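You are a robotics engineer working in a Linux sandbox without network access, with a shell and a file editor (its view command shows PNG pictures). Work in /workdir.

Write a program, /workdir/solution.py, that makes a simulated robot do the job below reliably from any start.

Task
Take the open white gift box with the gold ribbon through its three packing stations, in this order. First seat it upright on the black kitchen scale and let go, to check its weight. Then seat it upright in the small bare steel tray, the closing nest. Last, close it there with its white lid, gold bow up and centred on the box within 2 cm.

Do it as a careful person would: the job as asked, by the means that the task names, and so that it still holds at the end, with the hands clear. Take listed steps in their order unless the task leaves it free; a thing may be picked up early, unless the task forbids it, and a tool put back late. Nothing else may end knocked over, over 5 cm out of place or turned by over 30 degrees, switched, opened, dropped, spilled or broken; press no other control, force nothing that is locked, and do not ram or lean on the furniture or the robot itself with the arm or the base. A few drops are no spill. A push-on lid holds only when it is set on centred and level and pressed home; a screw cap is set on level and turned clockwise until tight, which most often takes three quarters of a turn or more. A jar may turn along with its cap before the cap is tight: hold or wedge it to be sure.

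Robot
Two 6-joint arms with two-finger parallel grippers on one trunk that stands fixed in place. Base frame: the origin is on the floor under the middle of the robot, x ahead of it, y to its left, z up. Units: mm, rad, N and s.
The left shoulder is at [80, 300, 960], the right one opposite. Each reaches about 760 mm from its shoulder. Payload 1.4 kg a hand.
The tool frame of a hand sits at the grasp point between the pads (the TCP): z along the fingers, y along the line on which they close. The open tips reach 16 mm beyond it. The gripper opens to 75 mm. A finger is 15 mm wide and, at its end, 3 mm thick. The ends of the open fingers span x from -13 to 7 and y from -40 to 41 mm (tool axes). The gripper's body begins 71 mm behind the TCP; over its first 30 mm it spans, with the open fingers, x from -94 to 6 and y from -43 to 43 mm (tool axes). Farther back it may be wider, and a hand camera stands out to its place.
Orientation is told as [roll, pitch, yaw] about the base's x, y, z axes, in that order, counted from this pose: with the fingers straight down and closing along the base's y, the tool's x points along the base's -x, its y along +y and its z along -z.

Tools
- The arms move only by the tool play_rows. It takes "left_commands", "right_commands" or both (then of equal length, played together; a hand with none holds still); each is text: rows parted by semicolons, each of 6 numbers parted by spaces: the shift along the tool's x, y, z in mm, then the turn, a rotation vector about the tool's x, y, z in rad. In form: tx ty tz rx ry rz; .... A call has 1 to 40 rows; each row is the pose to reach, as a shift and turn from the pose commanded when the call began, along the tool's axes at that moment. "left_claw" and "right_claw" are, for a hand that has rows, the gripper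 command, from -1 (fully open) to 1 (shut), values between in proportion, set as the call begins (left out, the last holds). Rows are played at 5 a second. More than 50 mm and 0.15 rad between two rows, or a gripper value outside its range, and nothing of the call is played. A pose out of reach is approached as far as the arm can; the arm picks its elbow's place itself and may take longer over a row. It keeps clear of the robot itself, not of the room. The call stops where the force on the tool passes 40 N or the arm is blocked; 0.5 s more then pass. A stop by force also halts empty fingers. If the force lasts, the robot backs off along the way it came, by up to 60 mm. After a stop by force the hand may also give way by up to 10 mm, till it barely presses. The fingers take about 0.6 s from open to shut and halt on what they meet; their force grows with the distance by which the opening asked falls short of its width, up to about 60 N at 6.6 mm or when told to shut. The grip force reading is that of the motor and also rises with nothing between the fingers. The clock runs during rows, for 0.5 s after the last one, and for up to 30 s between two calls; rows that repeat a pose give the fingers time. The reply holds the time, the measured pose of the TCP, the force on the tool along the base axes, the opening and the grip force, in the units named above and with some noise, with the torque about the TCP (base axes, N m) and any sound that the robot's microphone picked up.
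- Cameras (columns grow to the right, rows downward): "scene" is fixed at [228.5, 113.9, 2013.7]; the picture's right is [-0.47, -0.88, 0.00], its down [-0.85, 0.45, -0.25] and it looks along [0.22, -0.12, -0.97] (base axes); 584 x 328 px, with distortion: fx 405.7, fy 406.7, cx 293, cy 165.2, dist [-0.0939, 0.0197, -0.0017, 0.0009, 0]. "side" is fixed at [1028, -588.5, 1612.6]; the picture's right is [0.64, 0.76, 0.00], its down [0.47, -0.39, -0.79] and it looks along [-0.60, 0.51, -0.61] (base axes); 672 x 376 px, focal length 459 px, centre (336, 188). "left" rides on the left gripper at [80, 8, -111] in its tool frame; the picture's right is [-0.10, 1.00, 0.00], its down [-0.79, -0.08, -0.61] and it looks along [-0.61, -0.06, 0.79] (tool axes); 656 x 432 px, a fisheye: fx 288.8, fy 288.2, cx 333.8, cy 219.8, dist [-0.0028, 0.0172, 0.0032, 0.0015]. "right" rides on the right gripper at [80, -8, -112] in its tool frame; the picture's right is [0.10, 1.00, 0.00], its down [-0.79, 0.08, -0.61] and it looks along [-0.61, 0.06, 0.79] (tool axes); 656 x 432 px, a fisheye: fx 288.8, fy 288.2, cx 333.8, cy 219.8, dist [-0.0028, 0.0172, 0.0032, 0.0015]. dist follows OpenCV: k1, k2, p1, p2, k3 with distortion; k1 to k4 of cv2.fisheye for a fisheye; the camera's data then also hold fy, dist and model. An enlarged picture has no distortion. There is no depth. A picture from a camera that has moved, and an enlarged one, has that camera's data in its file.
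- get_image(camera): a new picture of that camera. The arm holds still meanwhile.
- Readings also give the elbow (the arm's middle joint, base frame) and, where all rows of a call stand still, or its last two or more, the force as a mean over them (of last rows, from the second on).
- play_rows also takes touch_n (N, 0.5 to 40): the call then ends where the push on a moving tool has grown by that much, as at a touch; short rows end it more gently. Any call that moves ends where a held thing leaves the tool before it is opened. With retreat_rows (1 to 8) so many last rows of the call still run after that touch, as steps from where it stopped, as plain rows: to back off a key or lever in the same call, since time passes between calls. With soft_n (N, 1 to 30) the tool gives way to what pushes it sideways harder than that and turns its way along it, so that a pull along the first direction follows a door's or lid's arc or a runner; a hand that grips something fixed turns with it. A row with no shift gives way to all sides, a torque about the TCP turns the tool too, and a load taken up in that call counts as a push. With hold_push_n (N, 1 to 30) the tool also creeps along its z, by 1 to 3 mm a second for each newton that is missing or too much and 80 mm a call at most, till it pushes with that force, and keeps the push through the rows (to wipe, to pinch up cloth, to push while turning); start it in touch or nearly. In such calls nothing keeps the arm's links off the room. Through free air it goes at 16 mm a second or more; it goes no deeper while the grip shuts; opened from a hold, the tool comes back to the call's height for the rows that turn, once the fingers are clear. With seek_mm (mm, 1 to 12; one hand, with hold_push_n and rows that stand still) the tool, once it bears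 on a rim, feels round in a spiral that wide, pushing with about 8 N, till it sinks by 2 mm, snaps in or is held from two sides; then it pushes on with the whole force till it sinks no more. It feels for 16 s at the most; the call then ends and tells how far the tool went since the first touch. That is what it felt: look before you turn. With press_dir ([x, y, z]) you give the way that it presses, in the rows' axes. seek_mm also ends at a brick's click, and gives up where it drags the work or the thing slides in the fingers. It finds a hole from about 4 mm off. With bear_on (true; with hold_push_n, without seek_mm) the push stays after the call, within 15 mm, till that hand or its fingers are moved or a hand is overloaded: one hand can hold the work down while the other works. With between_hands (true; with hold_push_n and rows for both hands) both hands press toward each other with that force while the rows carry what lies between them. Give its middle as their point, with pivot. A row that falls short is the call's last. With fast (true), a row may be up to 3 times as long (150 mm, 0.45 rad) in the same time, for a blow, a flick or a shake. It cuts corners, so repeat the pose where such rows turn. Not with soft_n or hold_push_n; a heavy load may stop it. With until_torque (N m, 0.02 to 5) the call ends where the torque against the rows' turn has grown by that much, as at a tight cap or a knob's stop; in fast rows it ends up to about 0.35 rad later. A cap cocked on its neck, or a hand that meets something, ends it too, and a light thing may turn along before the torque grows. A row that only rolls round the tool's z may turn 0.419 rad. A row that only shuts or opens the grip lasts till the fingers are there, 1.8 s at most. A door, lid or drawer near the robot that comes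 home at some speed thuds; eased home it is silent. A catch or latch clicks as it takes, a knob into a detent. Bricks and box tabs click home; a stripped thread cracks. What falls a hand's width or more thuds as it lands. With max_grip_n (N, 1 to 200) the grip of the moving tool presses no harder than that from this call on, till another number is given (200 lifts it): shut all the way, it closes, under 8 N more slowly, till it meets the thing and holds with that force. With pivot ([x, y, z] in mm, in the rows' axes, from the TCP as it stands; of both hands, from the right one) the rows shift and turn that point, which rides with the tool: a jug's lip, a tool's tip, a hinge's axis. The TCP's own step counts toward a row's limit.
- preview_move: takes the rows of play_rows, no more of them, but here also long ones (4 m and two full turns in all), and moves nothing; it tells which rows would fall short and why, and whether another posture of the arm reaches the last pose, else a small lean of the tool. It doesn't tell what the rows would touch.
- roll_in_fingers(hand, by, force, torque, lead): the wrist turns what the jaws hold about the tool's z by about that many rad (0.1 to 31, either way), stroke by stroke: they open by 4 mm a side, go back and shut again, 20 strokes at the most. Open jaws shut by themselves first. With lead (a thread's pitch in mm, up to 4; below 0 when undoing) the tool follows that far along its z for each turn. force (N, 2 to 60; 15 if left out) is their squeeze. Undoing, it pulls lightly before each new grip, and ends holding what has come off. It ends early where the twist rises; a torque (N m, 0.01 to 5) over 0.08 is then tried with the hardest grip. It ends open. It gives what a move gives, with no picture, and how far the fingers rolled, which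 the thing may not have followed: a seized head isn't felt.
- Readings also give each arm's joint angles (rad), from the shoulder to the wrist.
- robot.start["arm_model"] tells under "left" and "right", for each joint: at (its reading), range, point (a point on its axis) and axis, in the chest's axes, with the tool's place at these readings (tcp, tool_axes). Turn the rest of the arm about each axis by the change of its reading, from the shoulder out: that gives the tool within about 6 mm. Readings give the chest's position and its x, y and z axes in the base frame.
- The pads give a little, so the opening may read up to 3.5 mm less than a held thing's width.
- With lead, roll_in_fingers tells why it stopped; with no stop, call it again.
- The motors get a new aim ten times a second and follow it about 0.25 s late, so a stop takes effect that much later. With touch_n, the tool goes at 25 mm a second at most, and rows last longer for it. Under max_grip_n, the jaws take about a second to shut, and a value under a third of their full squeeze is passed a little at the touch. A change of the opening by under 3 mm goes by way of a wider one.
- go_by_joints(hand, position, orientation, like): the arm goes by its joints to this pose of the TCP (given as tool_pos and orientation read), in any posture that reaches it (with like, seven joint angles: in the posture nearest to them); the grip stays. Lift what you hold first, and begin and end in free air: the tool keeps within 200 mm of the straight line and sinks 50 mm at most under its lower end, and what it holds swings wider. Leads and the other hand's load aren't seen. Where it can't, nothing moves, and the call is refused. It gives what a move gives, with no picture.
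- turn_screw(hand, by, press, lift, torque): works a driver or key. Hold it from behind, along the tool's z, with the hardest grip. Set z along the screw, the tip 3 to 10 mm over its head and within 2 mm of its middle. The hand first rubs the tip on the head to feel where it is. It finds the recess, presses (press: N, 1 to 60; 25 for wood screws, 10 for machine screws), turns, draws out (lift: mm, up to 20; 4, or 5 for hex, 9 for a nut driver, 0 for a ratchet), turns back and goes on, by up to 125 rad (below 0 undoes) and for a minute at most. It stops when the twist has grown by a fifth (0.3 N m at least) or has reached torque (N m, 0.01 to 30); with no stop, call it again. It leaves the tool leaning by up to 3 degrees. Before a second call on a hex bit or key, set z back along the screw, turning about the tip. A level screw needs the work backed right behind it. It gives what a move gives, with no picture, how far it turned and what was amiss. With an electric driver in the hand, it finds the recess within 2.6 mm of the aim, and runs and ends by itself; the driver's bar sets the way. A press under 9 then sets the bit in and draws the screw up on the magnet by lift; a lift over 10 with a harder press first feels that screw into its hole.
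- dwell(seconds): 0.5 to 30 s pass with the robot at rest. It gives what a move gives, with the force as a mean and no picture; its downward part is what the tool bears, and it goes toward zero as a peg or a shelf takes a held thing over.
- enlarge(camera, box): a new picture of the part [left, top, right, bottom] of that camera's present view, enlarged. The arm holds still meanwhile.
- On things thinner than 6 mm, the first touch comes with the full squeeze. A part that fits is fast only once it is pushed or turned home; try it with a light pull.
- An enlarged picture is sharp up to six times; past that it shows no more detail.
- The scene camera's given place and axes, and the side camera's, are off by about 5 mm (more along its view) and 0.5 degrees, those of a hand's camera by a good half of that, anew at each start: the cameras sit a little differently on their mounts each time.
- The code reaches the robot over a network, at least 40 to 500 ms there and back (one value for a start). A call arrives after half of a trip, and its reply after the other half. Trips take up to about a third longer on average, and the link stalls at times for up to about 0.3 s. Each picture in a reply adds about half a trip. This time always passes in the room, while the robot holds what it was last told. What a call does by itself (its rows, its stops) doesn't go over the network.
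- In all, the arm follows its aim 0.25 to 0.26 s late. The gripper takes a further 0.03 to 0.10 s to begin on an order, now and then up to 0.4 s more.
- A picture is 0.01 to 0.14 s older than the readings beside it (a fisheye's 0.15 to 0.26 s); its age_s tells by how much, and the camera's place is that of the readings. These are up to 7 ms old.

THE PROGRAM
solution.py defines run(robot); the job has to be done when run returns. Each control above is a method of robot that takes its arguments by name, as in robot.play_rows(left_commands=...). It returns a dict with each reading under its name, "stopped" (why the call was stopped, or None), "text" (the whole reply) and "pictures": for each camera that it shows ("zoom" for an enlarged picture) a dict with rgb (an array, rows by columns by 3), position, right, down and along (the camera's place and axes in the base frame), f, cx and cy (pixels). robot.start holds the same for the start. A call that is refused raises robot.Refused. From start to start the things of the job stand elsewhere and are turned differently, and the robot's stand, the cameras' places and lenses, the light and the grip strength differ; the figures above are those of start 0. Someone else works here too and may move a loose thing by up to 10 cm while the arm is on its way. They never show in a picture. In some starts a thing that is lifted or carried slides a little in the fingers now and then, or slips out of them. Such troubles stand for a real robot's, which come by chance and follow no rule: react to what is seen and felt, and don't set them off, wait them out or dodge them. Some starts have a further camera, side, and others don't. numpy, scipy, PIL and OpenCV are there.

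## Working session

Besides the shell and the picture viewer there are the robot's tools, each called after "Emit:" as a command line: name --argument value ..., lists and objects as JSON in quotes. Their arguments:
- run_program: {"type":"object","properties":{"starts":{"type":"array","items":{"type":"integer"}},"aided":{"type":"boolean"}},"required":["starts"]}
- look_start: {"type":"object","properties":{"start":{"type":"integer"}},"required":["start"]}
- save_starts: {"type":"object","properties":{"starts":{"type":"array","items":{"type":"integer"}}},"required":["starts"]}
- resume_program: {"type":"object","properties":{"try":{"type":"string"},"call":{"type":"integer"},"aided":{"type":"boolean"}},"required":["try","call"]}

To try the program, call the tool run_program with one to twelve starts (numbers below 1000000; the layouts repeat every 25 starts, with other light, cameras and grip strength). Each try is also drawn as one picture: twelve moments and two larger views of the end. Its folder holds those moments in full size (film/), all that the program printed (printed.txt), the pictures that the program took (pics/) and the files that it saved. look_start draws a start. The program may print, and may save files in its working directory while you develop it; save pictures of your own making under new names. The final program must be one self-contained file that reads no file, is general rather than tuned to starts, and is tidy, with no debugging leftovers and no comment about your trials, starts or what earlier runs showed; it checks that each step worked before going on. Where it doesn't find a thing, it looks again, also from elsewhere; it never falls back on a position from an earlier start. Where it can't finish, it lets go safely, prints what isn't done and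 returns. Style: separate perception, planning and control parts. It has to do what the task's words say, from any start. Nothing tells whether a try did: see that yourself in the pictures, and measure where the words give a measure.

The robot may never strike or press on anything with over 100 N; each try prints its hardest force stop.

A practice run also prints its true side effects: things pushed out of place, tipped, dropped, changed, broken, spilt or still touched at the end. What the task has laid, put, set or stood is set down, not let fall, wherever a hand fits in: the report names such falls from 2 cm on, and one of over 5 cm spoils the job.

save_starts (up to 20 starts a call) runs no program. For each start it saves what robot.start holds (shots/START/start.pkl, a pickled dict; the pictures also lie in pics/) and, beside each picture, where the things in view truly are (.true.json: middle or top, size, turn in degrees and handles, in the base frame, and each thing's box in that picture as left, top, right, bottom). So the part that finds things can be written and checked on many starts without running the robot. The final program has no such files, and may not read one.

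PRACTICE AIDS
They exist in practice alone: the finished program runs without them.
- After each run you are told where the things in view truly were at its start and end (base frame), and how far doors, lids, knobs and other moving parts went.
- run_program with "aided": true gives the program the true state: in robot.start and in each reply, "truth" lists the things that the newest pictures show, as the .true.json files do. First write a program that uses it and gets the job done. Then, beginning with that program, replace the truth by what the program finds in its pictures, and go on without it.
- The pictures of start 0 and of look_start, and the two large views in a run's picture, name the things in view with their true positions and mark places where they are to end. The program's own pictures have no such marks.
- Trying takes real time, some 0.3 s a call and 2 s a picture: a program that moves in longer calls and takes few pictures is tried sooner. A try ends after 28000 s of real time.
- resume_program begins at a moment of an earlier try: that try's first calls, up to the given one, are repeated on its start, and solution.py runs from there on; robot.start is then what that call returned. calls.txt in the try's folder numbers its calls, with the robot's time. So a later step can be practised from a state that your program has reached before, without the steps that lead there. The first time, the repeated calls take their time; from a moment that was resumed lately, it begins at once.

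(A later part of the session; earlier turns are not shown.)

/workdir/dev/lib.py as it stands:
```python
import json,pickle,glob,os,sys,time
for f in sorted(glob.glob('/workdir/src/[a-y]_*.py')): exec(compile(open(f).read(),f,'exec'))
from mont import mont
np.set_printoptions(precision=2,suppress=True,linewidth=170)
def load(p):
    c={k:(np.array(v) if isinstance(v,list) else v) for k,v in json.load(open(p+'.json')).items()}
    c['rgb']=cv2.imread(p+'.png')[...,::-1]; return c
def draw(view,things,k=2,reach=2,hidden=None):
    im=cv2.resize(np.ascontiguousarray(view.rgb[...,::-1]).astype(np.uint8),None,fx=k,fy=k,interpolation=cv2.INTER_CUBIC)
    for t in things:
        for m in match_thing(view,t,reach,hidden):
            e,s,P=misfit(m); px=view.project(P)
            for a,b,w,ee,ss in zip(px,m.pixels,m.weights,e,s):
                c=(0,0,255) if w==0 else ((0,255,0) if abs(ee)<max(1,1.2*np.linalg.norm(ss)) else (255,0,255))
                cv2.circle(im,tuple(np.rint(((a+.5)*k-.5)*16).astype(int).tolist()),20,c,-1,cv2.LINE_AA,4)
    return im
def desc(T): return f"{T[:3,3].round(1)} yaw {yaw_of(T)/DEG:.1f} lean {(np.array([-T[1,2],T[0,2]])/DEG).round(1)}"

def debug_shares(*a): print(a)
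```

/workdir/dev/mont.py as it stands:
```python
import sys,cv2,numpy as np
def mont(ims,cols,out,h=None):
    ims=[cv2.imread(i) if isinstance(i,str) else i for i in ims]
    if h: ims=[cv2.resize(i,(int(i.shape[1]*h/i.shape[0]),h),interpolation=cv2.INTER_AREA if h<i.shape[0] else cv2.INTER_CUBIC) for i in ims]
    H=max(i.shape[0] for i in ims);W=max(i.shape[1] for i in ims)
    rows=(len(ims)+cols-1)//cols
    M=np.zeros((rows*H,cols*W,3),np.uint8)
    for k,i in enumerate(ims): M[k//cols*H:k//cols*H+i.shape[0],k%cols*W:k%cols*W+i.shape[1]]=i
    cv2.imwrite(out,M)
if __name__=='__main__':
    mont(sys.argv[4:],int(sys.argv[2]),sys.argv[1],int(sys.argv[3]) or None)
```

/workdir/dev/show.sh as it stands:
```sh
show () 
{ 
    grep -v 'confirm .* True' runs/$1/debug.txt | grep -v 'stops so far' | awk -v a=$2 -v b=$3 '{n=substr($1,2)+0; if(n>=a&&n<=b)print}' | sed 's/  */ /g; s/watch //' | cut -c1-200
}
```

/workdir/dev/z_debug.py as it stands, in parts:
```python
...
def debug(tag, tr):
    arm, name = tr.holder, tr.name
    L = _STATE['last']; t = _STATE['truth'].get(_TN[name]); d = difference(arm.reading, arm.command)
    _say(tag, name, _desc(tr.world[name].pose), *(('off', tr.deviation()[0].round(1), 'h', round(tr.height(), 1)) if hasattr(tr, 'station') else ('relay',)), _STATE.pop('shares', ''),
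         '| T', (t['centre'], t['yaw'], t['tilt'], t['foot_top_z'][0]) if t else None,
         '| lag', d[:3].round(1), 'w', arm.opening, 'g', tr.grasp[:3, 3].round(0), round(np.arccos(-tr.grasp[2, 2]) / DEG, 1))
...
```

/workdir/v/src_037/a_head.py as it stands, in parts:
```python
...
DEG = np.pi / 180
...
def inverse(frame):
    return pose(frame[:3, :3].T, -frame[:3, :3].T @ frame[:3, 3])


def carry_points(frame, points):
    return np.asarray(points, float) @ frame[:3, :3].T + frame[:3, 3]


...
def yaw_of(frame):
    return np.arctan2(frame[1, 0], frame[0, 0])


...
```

```bash
cd /workdir; sed -n 1,212p src/e_world.py
```

```text
# ================================================================ perception: the bench

class Trouble(Exception):
    """A step did not work out."""


# What each portable thing may stand on, and how far its foot then is above that one's foot.
SUPPORTS = {
    'box': {'scale': SCALE_TOP, 'tray': TRAY_FLOOR},
    'lid': {'box': BOX_HEIGHT - LID_OVERLAP, 'scale': SCALE_TOP, 'tray': TRAY_FLOOR},
}
LEVEL = 1.8 * DEG
ARM_DOUBT = (15.0, 4 * DEG)

# How much of a thing's outline a close-up confirms at the pose found, and that close-up.
Finding = namedtuple('Finding', 'share frame view')


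def flat(shift, turning):
    """The doubt of a thing that stands level."""
    return (shift, shift, 0), (0, 0, turning)


def leanings(name, frame, angles=(4 * DEG, 11 * DEG)):
    """Guesses for a thing that is not level: one side propped up, or all of it."""
    top = frame @ pose(position=UP * KINDS[name].height)
    yield shifted(frame, UP * {'box': TRAY_RIM - TRAY_FLOOR, 'lid': LID_OVERLAP}[name])
    for angle in angles:
        for axis in SIDES:
            yield top @ pose(turn(axis * angle), UP * BOX_HALF * angle) \
                @ pose(position=-UP * KINDS[name].height)


class World:
    """Where the things are, in the frame that the scene camera gives to the bench."""

    def __init__(self, robot, arms):
        self.robot, self.arms = robot, arms
        self.scene = Body(camera_pose(robot.start['pictures']['scene']))
        self.things, self.close_ups = {}, {}
        self.homes = {name: [] for name in KINDS}  # the places where each thing has stood freely
        self.calibrated = False

    def __getitem__(self, name):
        return self.things[name]

    def solids(self, but=()):
        return [solid for name, thing in self.things.items() if name not in but
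                for solid in thing_solids(name, thing.pose)]

    def hidden(self, view, thing, points):
        """Which of a thing's points lie behind another thing, the bow or an arm."""
        eye = view.camera.pose[:3, 3]
        own = [name for name, kind in KINDS.items() if kind.edges is thing.edges]
        things = self.solids(but=own + ['scale'])
        if own == ['lid']:
            things += thing_solids('lid', thing.pose)[1:]
        arms = [solid for arm in self.arms.values() for solid in arm.solids]
        return behind(things, eye, points, 1.5) | behind(arms, eye, points, 5)

    def fit(self, pairs, reach_mm):
        return fit(pairs, reach_mm, self.hidden)

    # ---- pictures

    def camera(self, name):
        """The named camera, where it is believed to be now."""
        if name in self.arms:
            return Body(self.arms[name].tool @ self.arms[name].mount)
        return self.scene if name == 'scene' else Body(camera_pose(self.robot.start['pictures'][name]))

    def picture(self, name):
        return View(self.robot.get_image(camera=name)['pictures'][name], self.camera(name))

    def enlarged(self, name, solids, border):
        """A sharp picture of the place that the solids take up, or None if it is out of view."""
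        lens = View(self.robot.start['pictures'][name], self.camera(name))
        corners = np.stack(np.meshgrid(*[(0, 1)] * 3), axis=-1).reshape(-1, 3)
        pixels = lens.project(np.vstack([
            carry_points(s.frame, s.low - border + corners * (s.high - s.low + 2 * border))
            for s in solids]))
        pixels = np.clip(pixels[pixels[:, 0] > -1e3], 0, lens.size)
        if len(pixels) == 0 or np.ptp(pixels, axis=0).min() < 15:
            return None
        box = [round(float(v), 1) for v in (*pixels.min(axis=0), *pixels.max(axis=0))]
        try:
            return View(self.robot.enlarge(camera=name, box=box)['pictures']['zoom'], lens.camera)
        except self.robot.Refused:
            return None

    # ---- things at rest

    def base_under(self, name, position):
        """What the thing would stand on there; None for the bench."""
        for base in SUPPORTS.get(name, {}):
            if base in self.things:
                local = carry_points(inverse(self[base].pose), position)
                if np.all(np.abs(local[:2]) < KINDS[base].half):
                    return base
        return None

    def floor_under(self, name, position):
        base = self.base_under(name, position)
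        return BENCH_Z if base is None else self[base].pose[2, 3] + SUPPORTS[name][base]

    def stood(self, name, frame):
        """The pose set level on what lies under it."""
        return upright(*frame[:2, 3], self.floor_under(name, frame[:3, 3]), yaw_of(frame))

    def place(self, view, name, guess, reach_mm, lean):
        """Fit a thing near guess, level or free to lean. Gives its share of outline and its pose."""
        height_doubt = 5 * lean if self.calibrated else 15
        thing = Body(guess, (reach_mm, reach_mm, height_doubt), np.array([8 * lean, 8 * lean, 5]) * DEG,
                     KINDS[name].edges)
        self.fit([(view, thing)], reach_mm)
        thing.expect(settle_symmetry(view, name, thing.pose), thing.doubt[:3], thing.doubt[3:])
        return self.fit([(view, thing)], 2)[0] * has_its_look(view, name, thing.pose), thing.pose

    def examine(self, name, guess, reach_mm):
        """Look closely from above for a thing at rest near guess."""
        level = self.stood(name, guess)
        view = self.enlarged('scene', thing_solids(name, level), max(reach_mm, 20))
        if view is None:
            return Finding(0, guess, None)
        share, frame = self.place(view, name, level, reach_mm, lean=False)
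        if share < 0.9:
            farther = self.place(view, name, level, 2.5 * reach_mm, lean=False)
            if farther[0] > share + 0.05:
                share, frame = farther
        if share < 0.85 and name in SUPPORTS and self.calibrated:
            leaning = max((self.place(view, name, option, 10, lean=True)
                           for option in leanings(name, frame if share > 0.4 else level)),
                          key=lambda outcome: outcome[0])
            if leaning[0] > max(share + 0.1, 0.7):
                share, frame = leaning
        return Finding(share, frame, view)

    def guesses(self, name, overview):
        """Where a thing may be, and within what reach: its last place, then its like in the overview."""
        if overview is None:
            if name in self.things:
                yield self[name].pose, 10
            overview = self.picture('scene')
        floors = [BENCH_Z] + [self[base].pose[2, 3] + rise for base, rise in
                              SUPPORTS.get(name, {}).items() if base in self.things and rise > 10]
        options = [(score, guess) for floor in floors for score, guess in candidates(overview, name, floor)
                   if score > 0.1 and abs(self.floor_under(name, guess[:3, 3]) - floor) < 20]
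        for _, guess in sorted(options, key=lambda option: -option[0])[:4]:
            yield guess, 12 if overview.camera is self.scene else 28

    def look_for(self, name, overview=None):
        """Bring a thing's pose up to date, from above or from an overview. Tells whether it was seen."""
        best = Finding(0.6, None, None)
        for guess, reach_mm in self.guesses(name, overview):
            finding = self.examine(name, guess, reach_mm)
            if finding.share > best.share + 0.05 * (best.view is not None):
                best = finding
            if best.share > 0.8:
                break
        if best.view is None:
            return False
        self.things[name], self.close_ups[name] = Body(best.frame, edges=KINDS[name].edges), best.view
        if tilt_of(best.frame) < LEVEL and self.base_under(name, best.frame[:3, 3]) in (None, 'scale'):
            self.homes[name].append(self.stood(name, best.frame))
        return True

    def has_moved(self, name):
        """Whether the view from above, as far as the arms leave it free, shows a thing to be gone."""
        view = self.enlarged('scene', thing_solids(name, self[name].pose), 20)
        matches = [] if view is None else match_thing(view, self[name], 2, self.hidden)
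        hits = [hit for match in matches for hit in confirmed(match)]
        debug_moved(name, hits)
        return len(hits) > 25 and np.mean(hits) < 0.55

    def calibrate(self):
        """Work out from the things' known sizes how the scene camera stands to the bench."""
        self.scene.expect(self.scene.pose, (3, 3, 12), 0.5 * DEG)
        for name, thing in self.things.items():
            thing.expect(self.stood(name, thing.pose), *flat(30, 3 * DEG))
        self.fit([(self.close_ups[name], thing) for name, thing in self.things.items()], 10)
        for body in (self.scene, *self.things.values()):
            body.fix()
        self.calibrated = True

    # ---- hand cameras

    def locate_camera(self, pairs, shift, turning, judge, looseness=0):
        """Fit the first pair's camera, and its thing if loose, trying several turns of the camera.

        Gives the best fit's shares of outline, as judge rates them, and its camera's and thing's poses."""
        view, thing = pairs[0]
        camera, camera_guess, thing_guess = view.camera, view.camera.pose, thing.pose
        best, best_merit = (0, camera_guess, thing_guess), 0
        for pitch, yaw in [(0, 0)] + [(a, b) for a in (-1, 0, 1) for b in (-1, 0, 1) if a or b]:
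            camera.expect(camera_guess, shift, turning)
            camera.pose = camera_guess @ pose(turn(np.array([pitch, yaw, 0]) * 1.25 * turning))
            thing.expect(thing_guess, looseness, looseness * DEG)
            shares = self.fit(pairs, min(2.5 * shift, 25))
            likely = np.all(np.abs(difference(camera.pose, camera_guess)) < 2.6 * camera.doubt)
            if likely and judge(shares) + sum(shares) > best_merit:
                best, best_merit = (judge(shares), camera.pose, thing.pose), judge(shares) + sum(shares)
                debug_shares(shares, looseness)
            if best[0] > 0.78:
                break
        camera.expect(camera_guess)
        thing.expect(thing_guess)
        return best

    def orient(self, arm):
        """Learn the arm's true pose from its view of all the things. Tells whether it could."""
```

```bash
cd /workdir; . dev/show.sh; echo 439; show 040_start439 68 215 | grep -v 'moved?\|sight\|at grasp\|orient' | sed 's/| T None //; s/x0//' | cut -c1-150; echo 386;  show 040_start386 62 150 | grep -v 'moved?\|sight\|at grasp\|orient' | sed 's/| T None //; s/x0//' | cut -c1-150
```

```text
439
[75] reach box [0.44 1.18 1.18 0.28 1.08] plan margin 0.15
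[84] gripped box [627.8 -53.6 928. ] y60.0 l[-0. -0.] off [128.1 344.4] h 14.0 | lag [ 1. -2. 5.1] w 2.3 g [ 1. 63. 78.] 60.0
[87] box [622.5 -55.3 960.9] y59.3 l[-0.1 1.5] off [122.7 340.5] h 46.9 [1. 0.96 1. 0.96] | lag [-3. -3.6 -1.2] w 2.3 g [ 1. 64. 77.] 60.0
[87] reach box [0.24 1.18 1.18 0.31 1.04] plan margin 0.15
[91] box [ 554. -279.2 946.5] y-12.1 l[ 2.3 -0.9] off [2.6 1.9] h 32.5 [1. 0.94 0. 0.98] | lag [-1.4 -0.6 -6.9] w 2.3 g [ 3. 66. 73.] 58.2
[94] box [ 556.3 -277.4 937.8] y-12.4 l[ 0.2 -1.2] off [0.2 0.5] h 23.8 [1. 0.92 0. 0.95] | lag [-3. -0.3 2.9] w 2.3 g [ 3. 65. 73.] 58.1
[97] box [ 556.6 -276.9 932. ] y-12.4 l[ 0.2 -0.5] off [0.5 0.5] h 18.0 [1. 0.88 0. 0.99] | lag [-3.1 -0.7 2.4] w 2.3 g [ 3. 65. 74.] 58.0
[100] box [ 559. -276.8 919.9] y-12.6 l[ 0.1 -0.4] off [2.9 0.2] h 5.9 [0.99 0.87 0. 0.98] | lag [-0.7 -1.1 5.4] w 2.3 g [ 3. 65. 74.] 58.1
[103] box [ 565.3 -275.4 921.4] y-13.0 l[ 0.2 -2.5] off [9.3 3. ] h 7.4 [1. 0.9 0. 0.96] | lag [ 5.6 -0.6 17.7] w 2.3 g [ 3. 65. 73.] 57.9
[108] box [ 550.9 -279. 929. ] y-13.0 l[-0.9 1.7] off [4.9 5.2] h 15.0 [1. 0.92 0. 0.99] | lag [ -3.3 -3.3 -15.3] w 2.3 g [ 3. 65. 75.] 58.1
[111] box [ 556.8 -275. 928.8] y-12.2 l[0.3 0.3] off [1. 0.6] h 14.8 [1. 0.88 0. 0.99] | lag [-1.8 -0.1 -3.7] w 2.3 g [ 3. 65. 74.] 58.3
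[114] box [ 557.4 -275. 919.7] y-12.6 l[ 0.1 -0.6] off [1.3 0.5] h 5.7 [1. 0.9 0. 0.99] | lag [-0.8 -0.1 -1. ] w 2.3 g [ 3. 65. 74.] 58.1
[117] box [ 560.9 -274.1 920.6] y-12.8 l[ 0.2 -1.7] off [5. 2.3] h 6.6 [1. 0.86 0. 0.98] | lag [ 2.1 0.2 11.3] w 2.3 g [ 3. 65. 74.] 58.0
[121] box [ 552. -276.6 927.5] y-12.8 l[-0.7 1. ] off [3.9 3.1] h 13.5 [1. 0.91 0. 0.99] | lag [ -3.7 -0.6 -11.5] w 2.3 g [ 2. 65. 75.] 58.1
[124] box [ 557.3 -274.2 932.5] y-12.1 l[ 0.1 -0.1] off [1.8 1.1] h 18.5 [1. 0.88 0. 0.99] | lag [-1. 0. -1.1] w 2.3 g [ 3. 65. 74.] 58.2
[127] box [ 554.8 -273.8 920.8] y-12.8 l[ 0.2 -0.2] off [1.7 0.7] h 6.8 [1. 0.94 0. 0.95] | lag [-2.1 0.2 3. ] w 2.3 g [ 3. 65. 74.] 58.1
[130] box [ 562.4 -272.2 920.5] y-12.7 l[ 0.6 -2.3] off [6.3 4. ] h 6.5 [1. 0.92 0. 0.82] | lag [ 2. 1.7 15.2] w 2.3 g [ 3. 65. 73.] 58.0
[134] box [ 553.2 -274.8 926.2] y-12.7 l[-0.1 0.6] off [2.9 1.4] h 12.2 [1. 0.91 0. 0.99] | lag [-3.7 -1.1 -8.6] w 2.3 g [ 3. 64. 74.] 58.2
[137] box [ 555.6 -274.7 930.5] y-12.3 l[0.1 0.3] off [0.2 0.8] h 16.5 [1. 0.92 0. 0.98] | lag [-2.1 0.3 -1.6] w 2.3 g [ 3. 65. 74.] 58.1
[140] box [ 555.9 -275.2 920.2] y-12.7 l[-0. -0.4] off [0.7 1.5] h 6.2 [0.99 0.93 0. 0.98] | lag [-2.2 -0.7 2.2] w 2.3 g [ 3. 65. 74.] 58.2
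[143] box [ 563.1 -272.4 920.8] y-12.7 l[ 0.4 -2.5] off [7.2 3.6] h 6.8 [1. 0.89 0. 0.8 ] | lag [ 2.4 0.1 14. ] w 2.3 g [ 3. 65. 73.] 58.0
[150] done box [ 561.5 -270.6 918.3] y-12.9 l[ 3.1 -0.8] off [3.5 5.8] h 4.3 [0.98 0.94 0.68 0.79] | lag [-0. 1.4 -1.3] w 74.9 g [ 3. 65. 73.] 58.0
[150] TROUBLE the box does not sit right on the tray ['bring', 'run']
[160] reach box [0.65 0.67 0.57 0.35 0.41] plan margin 0.44
[168] gripped box [ 561.3 -270.4 920. ] y-12.9 l[ 2.9 -1.3] off [ 2.8 11.2] h 6.0 | lag [-0.7 0.8 3.4] w 2.3 g [-0. 64. 66.] 45.4
[171] box [ 560.1 -270.2 965.5] y-12.8 l[ 3.3 -0.7] off [2.8 6.8] h 51.5 [0.62 0.92 0. 0.96] | lag [-2.9 0.3 -0.9] w 2.3 g [ 1. 65. 72.] 45.7
[171] reach box [0.34 0.63 0.52 0.32 0.37] plan margin 0.44
[175] box [ 555.9 -278.2 942.6] y-12.1 l[0. 1.3] off [0.5 2.9] h 28.6 [1. 0.95 0. 0.9 ] | lag [-0.4 -0.7 -9.4] w 2.3 g [-0. 66. 72.] 45.5
[178] box [ 554.5 -275.6 927.8] y-12.9 l[ 0.1 -0.1] off [2.5 0.6] h 13.8 [1. 0.92 0. 0.92] | lag [ -2. -0.7 -10.2] w 2.3 g [-0. 66. 72.] 45.4
[181] box [ 556.9 -274.7 922.9] y-12.9 l[ 0.2 -0.6] off [0.5 1.6] h 8.9 [1. 0.93 0. 0.93] | lag [-2. 0.1 -4.5] w 2.3 g [-0. 66. 72.] 45.3
[184] box [ 560.7 -274.6 920.1] y-12.6 l[ 0.1 -1.6] off [3.4 2.4] h 6.1 [1. 0.9 0. 0.95] | lag [0.3 1. 6.4] w 2.3 g [ 0. 66. 71.] 45.1
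[188] box [ 558. -275.5 934.7] y-12.6 l[-0. -0.9] off [0.9 0.8] h 20.7 [1. 0.88 0. 0.84] | lag [-1.6 -0.9 -3.5] w 2.3 g [ 1. 65. 72.] 45.2
[191] box [ 559.2 -277.7 938.6] y-12.7 l[ 0.4 -0.7] off [2.5 1.2] h 24.6 [1. 0.92 0. 0.94] | lag [-0.3 -1.4 -1.6] w 2.3 g [-0. 66. 72.] 45.3
[194] box [ 555.2 -275.2 929.1] y-12.9 l[ 0. -0.1] off [2.2 0.6] h 15.1 [1. 0.92 0. 0.92] | lag [-2.7 -0. -6.9] w 2.3 g [-0. 66. 72.] 45.2
[197] box [ 558.1 -274.4 923.6] y-13.0 l[ 0.1 -0.7] off [0.9 2.1] h 9.6 [1. 0.91 0. 0.96] | lag [-2.2 0.5 -0.2] w 2.3 g [ 0. 66. 72.] 45.2
[200] box [ 561. -273.7 920.1] y-13.0 l[ 0.2 -1.5] off [3.3 3.6] h 6.1 [1. 0.88 0. 0.98] | lag [ 0.6 1.8 10.8] w 2.3 g [ 1. 65. 71.] 45.1
[204] box [ 556.9 -274.9 935.1] y-13.0 l[ 0. -0.4] off [0.7 1.5] h 21.1 [1. 0.86 0. 0.92] | lag [-2.4 1.1 -1.6] w 2.3 g [ 0. 65. 71.] 45.2
[207] box [ 557.3 -277.5 934. ] y-12.8 l[ 0. -0.2] off [0.6 1.4] h 20.0 [1. 0.91 0. 0.91] | lag [-1.3 -1. -4. ] w 2.3 g [ 0. 66. 72.] 45.4
[210] box [ 560.2 -275. 919.8] y-12.9 l[ 0.2 -1. ] off [2.9 1.9] h 5.8 [1. 0.88 0. 0.96] | lag [ 0.9 -0.3 -1.8] w 2.3 g [ 0. 66. 71.] 45.1
[213] box [ 560.3 -275.6 919.3] y-13.0 l[ 0.2 -1.2] off [3.1 1.5] h 5.3 [1. 0.9 0. 0.93] | lag [2.3 0.2 9.6] w 2.3 g [-0. 66. 72.] 45.4
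386
[66] reach box [0.33 0.28 0.19 0.18 0.06] plan margin 0.2
[77] gripped box [630.9 152.1 928. ] y-0.7 l[0. 0.] off [195.3 337. ] h 14.0 | lag [-1.1 0.2 2.9] w 2.6 g [ 1. -64. 78.] 60.3
[80] box [627.7 157.1 959.9] y-0.4 l[0.9 0.6] off [192.7 342.7] h 45.9 [0.98 0.93 0.93 0.98] | lag [-2.9 0.9 -4.8] w 2.6 g [ -1. -65. 76.] 59.5
[80] reach box [0.15 0.23 0.14 0.18 0.01] plan margin 0.2
[84] box [572.4 -50. 948. ] y-87.0 l[ 4.4 -6.5] off [ 2.7 10.7] h 34.0 [0.96 0.97 0.6 0.98] | lag [-1. 3.4 -3.1] w 2.6 g [ -0. -59. 85.] 63.5
[87] box [553.8 -47.6 920.5] y-88.5 l[ 0.6 -0. ] off [16.7 14. ] h 6.5 [0.94 0.8 0.95 0.97] | lag [ 0.7 2.7 -1.6] w 2.6 g [ 9. -44. 101.] 64.5
[90] box [551.5 -45.7 932.9] y-87.7 l[0.3 0.5] off [17.9 15.3] h 18.9 [0.81 0.88 0.95 0.92] | lag [-1.1 3. -7.3] w 2.6 g [ 8. -46. 97.] 64.3
[93] box [550.5 -45.4 925.1] y-87.9 l[0.7 1.5] off [19.7 15.7] h 11.1 [0.94 0.89 0.92 0.94] | lag [ -1.4 3.2 -14.4] w 2.6 g [ 9. -47. 95.] 64.1
[96] box [557.3 -48.9 942.2] y-87.5 l[-0.3 -0.2] off [13.4 12.1] h 28.2 [0.92 0.94 0.89 0.96] | lag [ -1.7 3.5 -10.6] w 2.6 g [ 7. -51. 83.] 63.2
[99] box [552.1 -46.9 927.3] y-87.7 l[0.4 0.8] off [18.4 14. ] h 13.3 [0.9 0.86 0.87 0.97] | lag [0.9 2.1 5. ] w 2.6 g [ 10. -46. 103.] 64.8
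[102] box [555.2 -48.6 938.4] y-87.9 l[-0.4 -0.7] off [15.2 12.2] h 24.4 [0.96 0.87 0.88 0.97] | lag [ 0.3 2.6 -2.2] w 2.6 g [ 9. -44. 105.] 65.0
[105] box [560.6 -50.7 945.7] y-87.8 l[-0.8 -1.3] off [10. 9.9] h 31.7 [0.96 0.89 0.92 0.97] | lag [-0.2 2.3 -8.3] w 2.6 g [ 8. -48. 92.] 63.9
[108] box [557.9 -49. 937.5] y-87.7 l[ 0. -0.5] off [11.9 11.6] h 23.5 [0.86 0.92 0.95 0.97] | lag [-0.4 2.7 -6.6] w 2.6 g [ 7. -49. 87.] 63.6
[111] box [552. -45.9 930.3] y-88.0 l[0.2 0.1] off [18.3 15.1] h 16.3 [0.94 0.9 0.92 0.97] | lag [ 0.2 3.1 -2.4] w 2.6 g [ 10. -45. 91.] 63.7
[114] box [550.7 -46.2 926.4] y-88.0 l[0.9 1.4] off [19.4 15. ] h 12.4 [0.87 0.9 0.95 0.97] | lag [-1.5 3.1 -8.7] w 2.6 g [ 7. -48. 95.] 64.2
[126] TROUBLE the box cannot be lined up with the tray ['bring', 'run', 'set_down', 'align']
[136] reach box [0.66 0.41 0.33 0.5 0.2 ] plan margin 0.16
[145] gripped box [635.9 160.7 928. ] y-2.0 l[0. 0.] off [ 78.3 223.1] h 14.0 | lag [-0.5 -2.1 4.7] w 2.6 g [ 1. 65. 77.] 60.2
[149] box [631.9 163.4 969.8] y-2.2 l[0.9 1.3] off [ 74.8 226.5] h 55.8 [0.99 0.96 0.86 0.97] | lag [-2.8 -1.2 -6.4] w 2.6 g [ 1. 65. 75.] 60.2
[149] reach box [0.38 0.39 0.3 0.5 0.17] plan margin 0.16
```

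```bash
cd /workdir; python3 - <<'E'
import glob,re,numpy as np
from collections import defaultdict
D=defaultdict(list); O=[]
for f in sorted(glob.glob('runs/0*_start*/debug.txt')):
    run=f.split('/')[1]
    if int(run[:3])<17 or run=='040_start346': continue
    k=0
    for l in open(f):
        m=re.match(r'\[(\d+)\] orient \w+ (\w+) tries (\d+) \[([\d. ]*)\]',l)
        if m: k=0; O.append((round(np.mean(sorted(map(float,m[4].split()))[-2:]),2),run))
        m=re.match(r'\[(\d+)\] sight \w+ (\w+) (\w+) tries (\d+) \[(?:array\(\[)?([\d.]+)',l)
        if m:
            k+=1
            D[m[2],min(k,3)].append((float(m[5]),m[3][0],run[:3]+'_'+run[9:]))
for key in sorted(D):
    v=sorted(D[key]); print(key,len(v),'fails',sum(x[1]=='F' for x in v),[x for x in v if x[1]=='T'][:5],[x for x in v if x[1]=='F'][-3:])
print(sorted(O)[:6],len(O))
E
```

```text
('box', 1) 132 fails 0 [(0.7, 'T', '024_236'), (0.84, 'T', '017_22'), (0.84, 'T', '038_309'), (0.87, 'T', '035_286'), (0.9, 'T', '040_409')] []
('box', 2) 128 fails 6 [(0.64, 'T', '023_57'), (0.69, 'T', '024_236'), (0.71, 'T', '039_311'), (0.75, 'T', '035_239'), (0.78, 'T', '035_239')] [(0.31, 'F', '017_31'), (0.33, 'F', '017_28'), (0.42, 'F', '036_286')]
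('box', 3) 116 fails 0 [(0.62, 'T', '024_236'), (0.74, 'T', '040_409'), (0.77, 'T', '039_334'), (0.82, 'T', '040_414'), (0.84, 'T', '023_82')] []
('lid', 1) 58 fails 0 [(0.7, 'T', '035_214'), (0.71, 'T', '024_214'), (0.72, 'T', '040_386'), (0.73, 'T', '040_411'), (0.73, 'T', '040_414')] []
('lid', 2) 58 fails 0 [(0.72, 'T', '035_214'), (0.73, 'T', '039_311'), (0.74, 'T', '024_214'), (0.74, 'T', '039_386'), (0.75, 'T', '038_311')] []
('lid', 3) 67 fails 0 [(0.64, 'T', '040_386'), (0.64, 'T', '040_411'), (0.65, 'T', '039_386'), (0.67, 'T', '024_211'), (0.67, 'T', '039_304')] []
[(np.float64(0.79), '039_start333'), (np.float64(0.82), '035_start214'), (np.float64(0.83), '017_start29'), (np.float64(0.84), '017_start22'), (np.float64(0.84), '017_start24'), (np.float64(0.84), '023_start57')] 187
```

```bash
cd /workdir; . dev/show.sh; show 040_start439 213 262 | grep -v 'moved?\|sight\|at grasp\|orient' | sed 's/| T None //; s/x0//' | cut -c1-150; grep 'confirm tray' runs/040_start439/debug.txt | cut -c1-100; python3 - <<'E'
import sys; sys.path.insert(0,'dev')
from lib import *
T=pickle.load(open('runs/040_start439/tracks.pkl','rb'))
for t in T:
    if t['base']=='tray': print(t['n'],t['under'][:2,3].round(1),'->',t['old'][1][:2,3].round(1),round(yaw_of(t['old'][1])/DEG,1),end=' | ')
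ims=[cv2.imread(f'runs/040_start439/fit_{n:03d}.jpg') for n in (99,100)]
ims=[cv2.resize(i,None,fx=1.3,fy=1.3) for i in ims]
mont(ims,2,'v/m.png')
E
```

```text
[213] box [ 560.3 -275.6 919.3] y-13.0 l[ 0.2 -1.2] off [3.1 1.5] h 5.3 [1. 0.9 0. 0.93] | lag [2.3 0.2 9.6] w 2.3 g [-0. 66. 72.] 45.4
[220] done box [ 559.8 -274.3 916.5] y-13.4 l[ 3.1 -1.2] off [2.6 3.9] h 2.5 [0.97 0.96 0.53 0.94] | lag [0.6 1.7 0.8] w 75.1 g [-0. 66. 72.] 45.4
[220] TROUBLE the box does not sit right on the tray ['bring', 'run']
[230] reach box [1.05 1.02 0.91 0.73 0.75] plan margin 0.71
[240] gripped box [ 559.8 -274.5 916.4] y-13.7 l[ 2.8 -1.2] off [2.9 7.6] h 2.4 | lag [-2.6 0.9 -1.8] w 2.3 g [ 0. -65. 67.] 44.9
[243] box [ 558.4 -275.3 966.6] y-13.4 l[ 2.8 -1.3] off [1.4 5.7] h 52.6 [0.98 0.96 0.94 0.82] | lag [-3.1 1. -5.9] w 2.3 g [ 1. -64. 69.] 44.3
[243] reach box [0.72 0.96 0.85 0.67 0.68] plan margin 0.71
[247] box [ 552.8 -281.9 950.2] y-12.5 l[-0.1 0.8] off [3.4 2.8] h 36.2 [0.94 0.94 0.99 0.93] | lag [-3.1 -0.8 -2. ] w 2.3 g [ 1. -62. 70.] 44.3
[250] box [ 558. -280.7 931. ] y-12.9 l[-0.3 -0.2] off [2. 0.5] h 17.0 [0.97 0.96 1. 0.96] | lag [-1.9 -0.9 -0.5] w 2.3 g [ 1. -62. 68.] 44.0
[253] box [ 555.4 -280.2 915.9] y-12.8 l[-0.2 0.1] off [1.2 0.3] h 1.9 [0.97 0.95 1. 0.98] | lag [-3.1 -1.6 -1.3] w 2.3 g [ 1. -63. 69.] 44.1
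[256] box [ 560.1 -279.6 915.6] y-12.7 l[-0. -0.9] off [3.4 1.6] h 1.6 [0.96 0.91 0.99 0.99] | lag [-0.4 -1.2 4.8] w 2.3 g [ 1. -63. 68.] 44.0
[8] confirm tray True 1.0 fits 1 [ 548.4 -281.9  913.1] y167.6 l[0. 0.]
[16] confirm tray True 1.0 fits 1 [ 556.7 -280.3  910. ] y167.5 l[0. 0.]
[28] confirm tray True 1.0 fits 1 [ 556.6 -280.3  910. ] y167.5 l[ 0. -0.]
[68] confirm tray True 1.0 fits 1 [ 556.7 -280.2  910. ] y167.5 l[0. 0.]
[153] confirm tray True 1.0 fits 1 [ 556.8 -280.2  910. ] y167.5 l[ 0. -0.]
[223] confirm tray True 1.0 fits 1 [ 556.8 -280.3  910. ] y167.4 l[ 0. -0.]
[267] confirm tray True 1.0 fits 1 [ 556.9 -280.2  910. ] y167.5 l[ 0. -0.]
87 [ 556.7 -280.2] -> [ 556.6 -280.2] 167.5 | 91 [ 556.6 -280.2] -> [ 556.5 -278.2] 167.7 | 94 [ 556.5 -278.2] -> [ 556.5 -277. ] 167.5 | 97 [ 556.5 -277. ] -> [ 556.3 -276.3] 167.5 | 100 [ 556.3 -276.3] -> [ 556.3 -276.1] 167.5 | 103 [ 556.3 -276.1] -> [ 556.2 -275.9] 167.5 | 108 [ 556.2 -275.9] -> [ 556.1 -275.5] 167.6 | 111 [ 556.1 -275.5] -> [ 556.  -275.2] 167.6 | 114 [ 556.  -275.2] -> [ 556.2 -275.1] 167.5 | 117 [ 556.2 -275.1] -> [ 556.1 -275. ] 167.5 | 121 [ 556.1 -275. ] -> [ 556.  -274.7] 167.6 | 124 [ 556.  -274.7] -> [ 555.8 -274.6] 167.6 | 127 [ 555.8 -274.6] -> [ 556.  -274.4] 167.6 | 130 [ 556.  -274.4] -> [ 555.8 -274.4] 167.6 | 134 [ 555.8 -274.4] -> [ 555.9 -274.3] 167.6 | 137 [ 555.9 -274.3] -> [ 555.8 -274. ] 167.6 | 140 [ 555.8 -274. ] -> [ 555.9 -274. ] 167.6 | 143 [ 555.9 -274. ] -> [ 555.9 -274.1] 167.6 | 150 [ 555.9 -274.1] -> [ 557.5 -275. ] 167.6 | 171 [ 556.8 -280.2] -> [ 556.4 -275.8] 167.6 | 175 [ 556.4 -275.8] -> [ 556.5 -275.8] 167.5 | 178 [ 556.5 -275.8] -> [ 556.7 -275.8] 167.4 | 181 [ 556.7 -275.8] -> [ 556.8 -276. ] 167.4 | 184 [ 556.8 -276. ] -> [ 557.1 -276.1] 167.3 | 188 [ 557.1 -276.1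] -> [ 557. -276.] 167.4 | 191 [ 557. -276.] -> [ 557. -276.] 167.3 | 194 [ 557. -276.] -> [ 557.1 -276. ] 167.3 | 197 [ 557.1 -276. ] -> [ 557.1 -276.1] 167.3 | 200 [ 557.1 -276.1] -> [ 557.2 -276.3] 167.2 | 204 [ 557.2 -276.3] -> [ 557.  -276.2] 167.3 | 207 [ 557.  -276.2] -> [ 557.1 -276.1] 167.3 | 210 [ 557.1 -276.1] -> [ 557.2 -276.1] 167.2 | 213 [ 557.2 -276.1] -> [ 557.2 -276.2] 167.2 | 220 [ 557.2 -276.2] -> [ 557.3 -276.8] 167.3 | 243 [ 556.8 -280.3] -> [ 556.9 -279.8] 167.4 | 247 [ 556.9 -279.8] -> [ 556.6 -280. ] 167.4 | 250 [ 556.6 -280. ] -> [ 556.4 -280.1] 167.4 | 253 [ 556.4 -280.1] -> [ 556.4 -280.3] 167.3 | 256 [ 556.4 -280.3] -> [ 556.4 -280.4] 167.3 | 263 [ 556.4 -280.4] -> [ 556.5 -280.5] 167.3 | 
```

View /workdir/v/m.png

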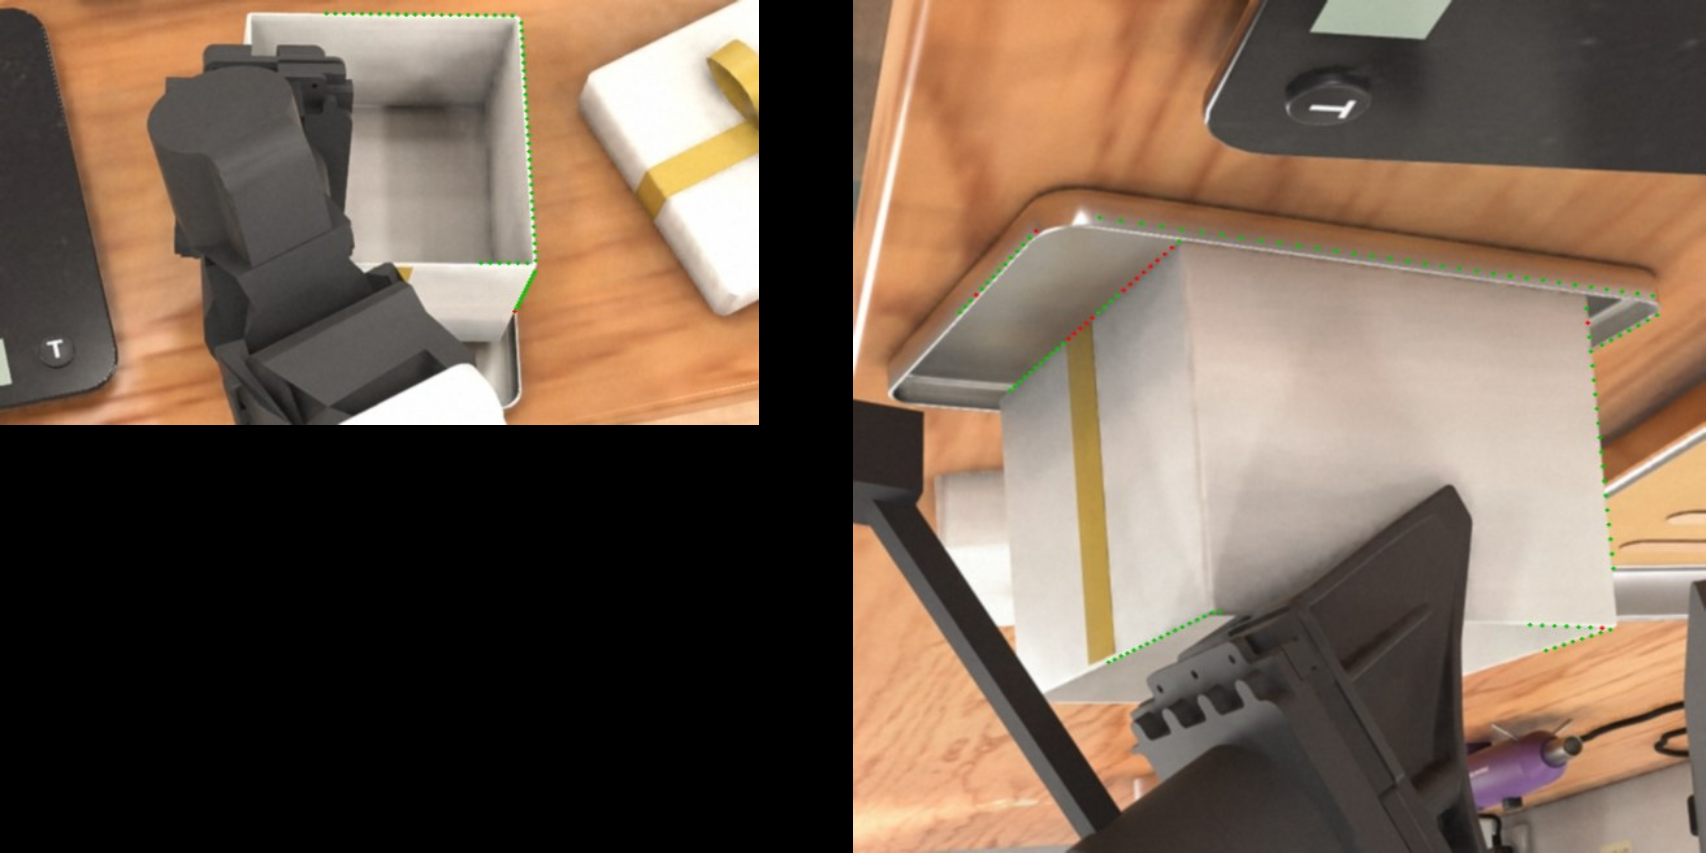

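```bash
cd /workdir; python3 - <<'E'
import sys; sys.path.insert(0,'dev')
from lib import *
import re
rows={'tray':[],'scale':[],'box':[]}
for f in sorted(glob.glob('runs/0*_start*/tracks.pkl')):
    run=f.split('/')[1]
    if int(run[:3])<23: continue
    try: T=pickle.load(open(f,'rb'))
    except Exception: continue
    sh={}
    for l in open(f.replace('tracks.pkl','debug.txt')):
        m=re.match(r'\[(\d+)\] (watch|done) .*\[([\d. ]*)\]x0',l)
        if m: sh[int(m[1])]=list(map(float,m[3].split()))
    groups=[]
    for t in T:
        if groups and groups[-1][-1]['base']==t['base'] and np.allclose(groups[-1][-1]['old'][1],t['under']): groups[-1].append(t)
        else: groups.append([t])
    for g in groups:
        o=g[0]['under']; d=np.array([carry_points(inverse(o),t['old'][1][:3,3])[:2] for t in g])
        s=np.array([sh.get(t['n'],[np.nan]*4)[2] for t in g])
        rows[g[0]['base']].append((round(float(np.abs(d).max()),1),d[np.abs(d).max(axis=1).argmax()].round(1),len(g),round(float(np.nanmedian(s)),2),run,g[0]['n']))
for b,v in rows.items():
    v.sort(key=lambda r:-r[0]); print(b,len(v),np.percentile([r[0] for r in v],[50,90]),'hidden',sum(r[3]<.58 for r in v))
    for r in v[:7]: print('  ',*r)
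print([ (r[0],r[2],r[3]) for r in rows['tray'] if r[3]<.58])
E
```

```text
tray 44 [0.5  1.11] hidden 8
   5.9 [ 2.2 -5.9] 19 0.0 040_start439 87
   4.2 [ 1.  -4.2] 15 0.0 040_start439 171
   3.1 [-3.1  1.9] 13 0.38 024_start261 76
   1.4 [-0.3  1.4] 24 0.55 023_start211 77
   1.2 [0.1 1.2] 6 1.0 039_start336 83
   0.9 [-0.1 -0.9] 6 0.87 023_start82 80
   0.9 [ 0.9 -0.2] 12 0.92 040_start386 80
scale 47 [0.8  3.38] hidden 5
   5.5 [ 5.5 -0.2] 6 0.46 040_start364 47
   5.0 [ 5.  -0.3] 6 0.49 040_start414 37
   4.3 [4.3 0.5] 6 0.58 040_start389 38
   4.0 [4. 0.] 6 0.35 039_start339 32
   3.8 [3.8 0.7] 8 0.31 036_start286 47
   3.1 [ 3.1 -0.3] 6 0.38 040_start439 45
   3.1 [ 3.1 -0.2] 6 0.8 040_start464 33
box 42 [3.55 4.9 ] hidden 6
   6.5 [-0.2 -6.5] 6 0.89 036_start264 176
   6.0 [6.  3.3] 11 0.98 040_start386 190
   5.8 [5.8 0.3] 6 0.93 039_start334 164
   5.7 [5.7 2.1] 9 0.93 039_start359 138
   4.9 [ 2.2 -4.9] 8 0.92 039_start346 147
   4.9 [ 4.9 -0.1] 7 0.98 039_start389 258
   4.8 [4.8 0.2] 6 0.93 040_start439 284
[(5.9, 19, 0.0), (4.2, 15, 0.0), (3.1, 13, 0.38), (1.4, 24, 0.55), (0.8, 13, 0.2), (0.5, 7, 0.52), (0.4, 5, 0.55), (0.4, 10, 0.38)]
```

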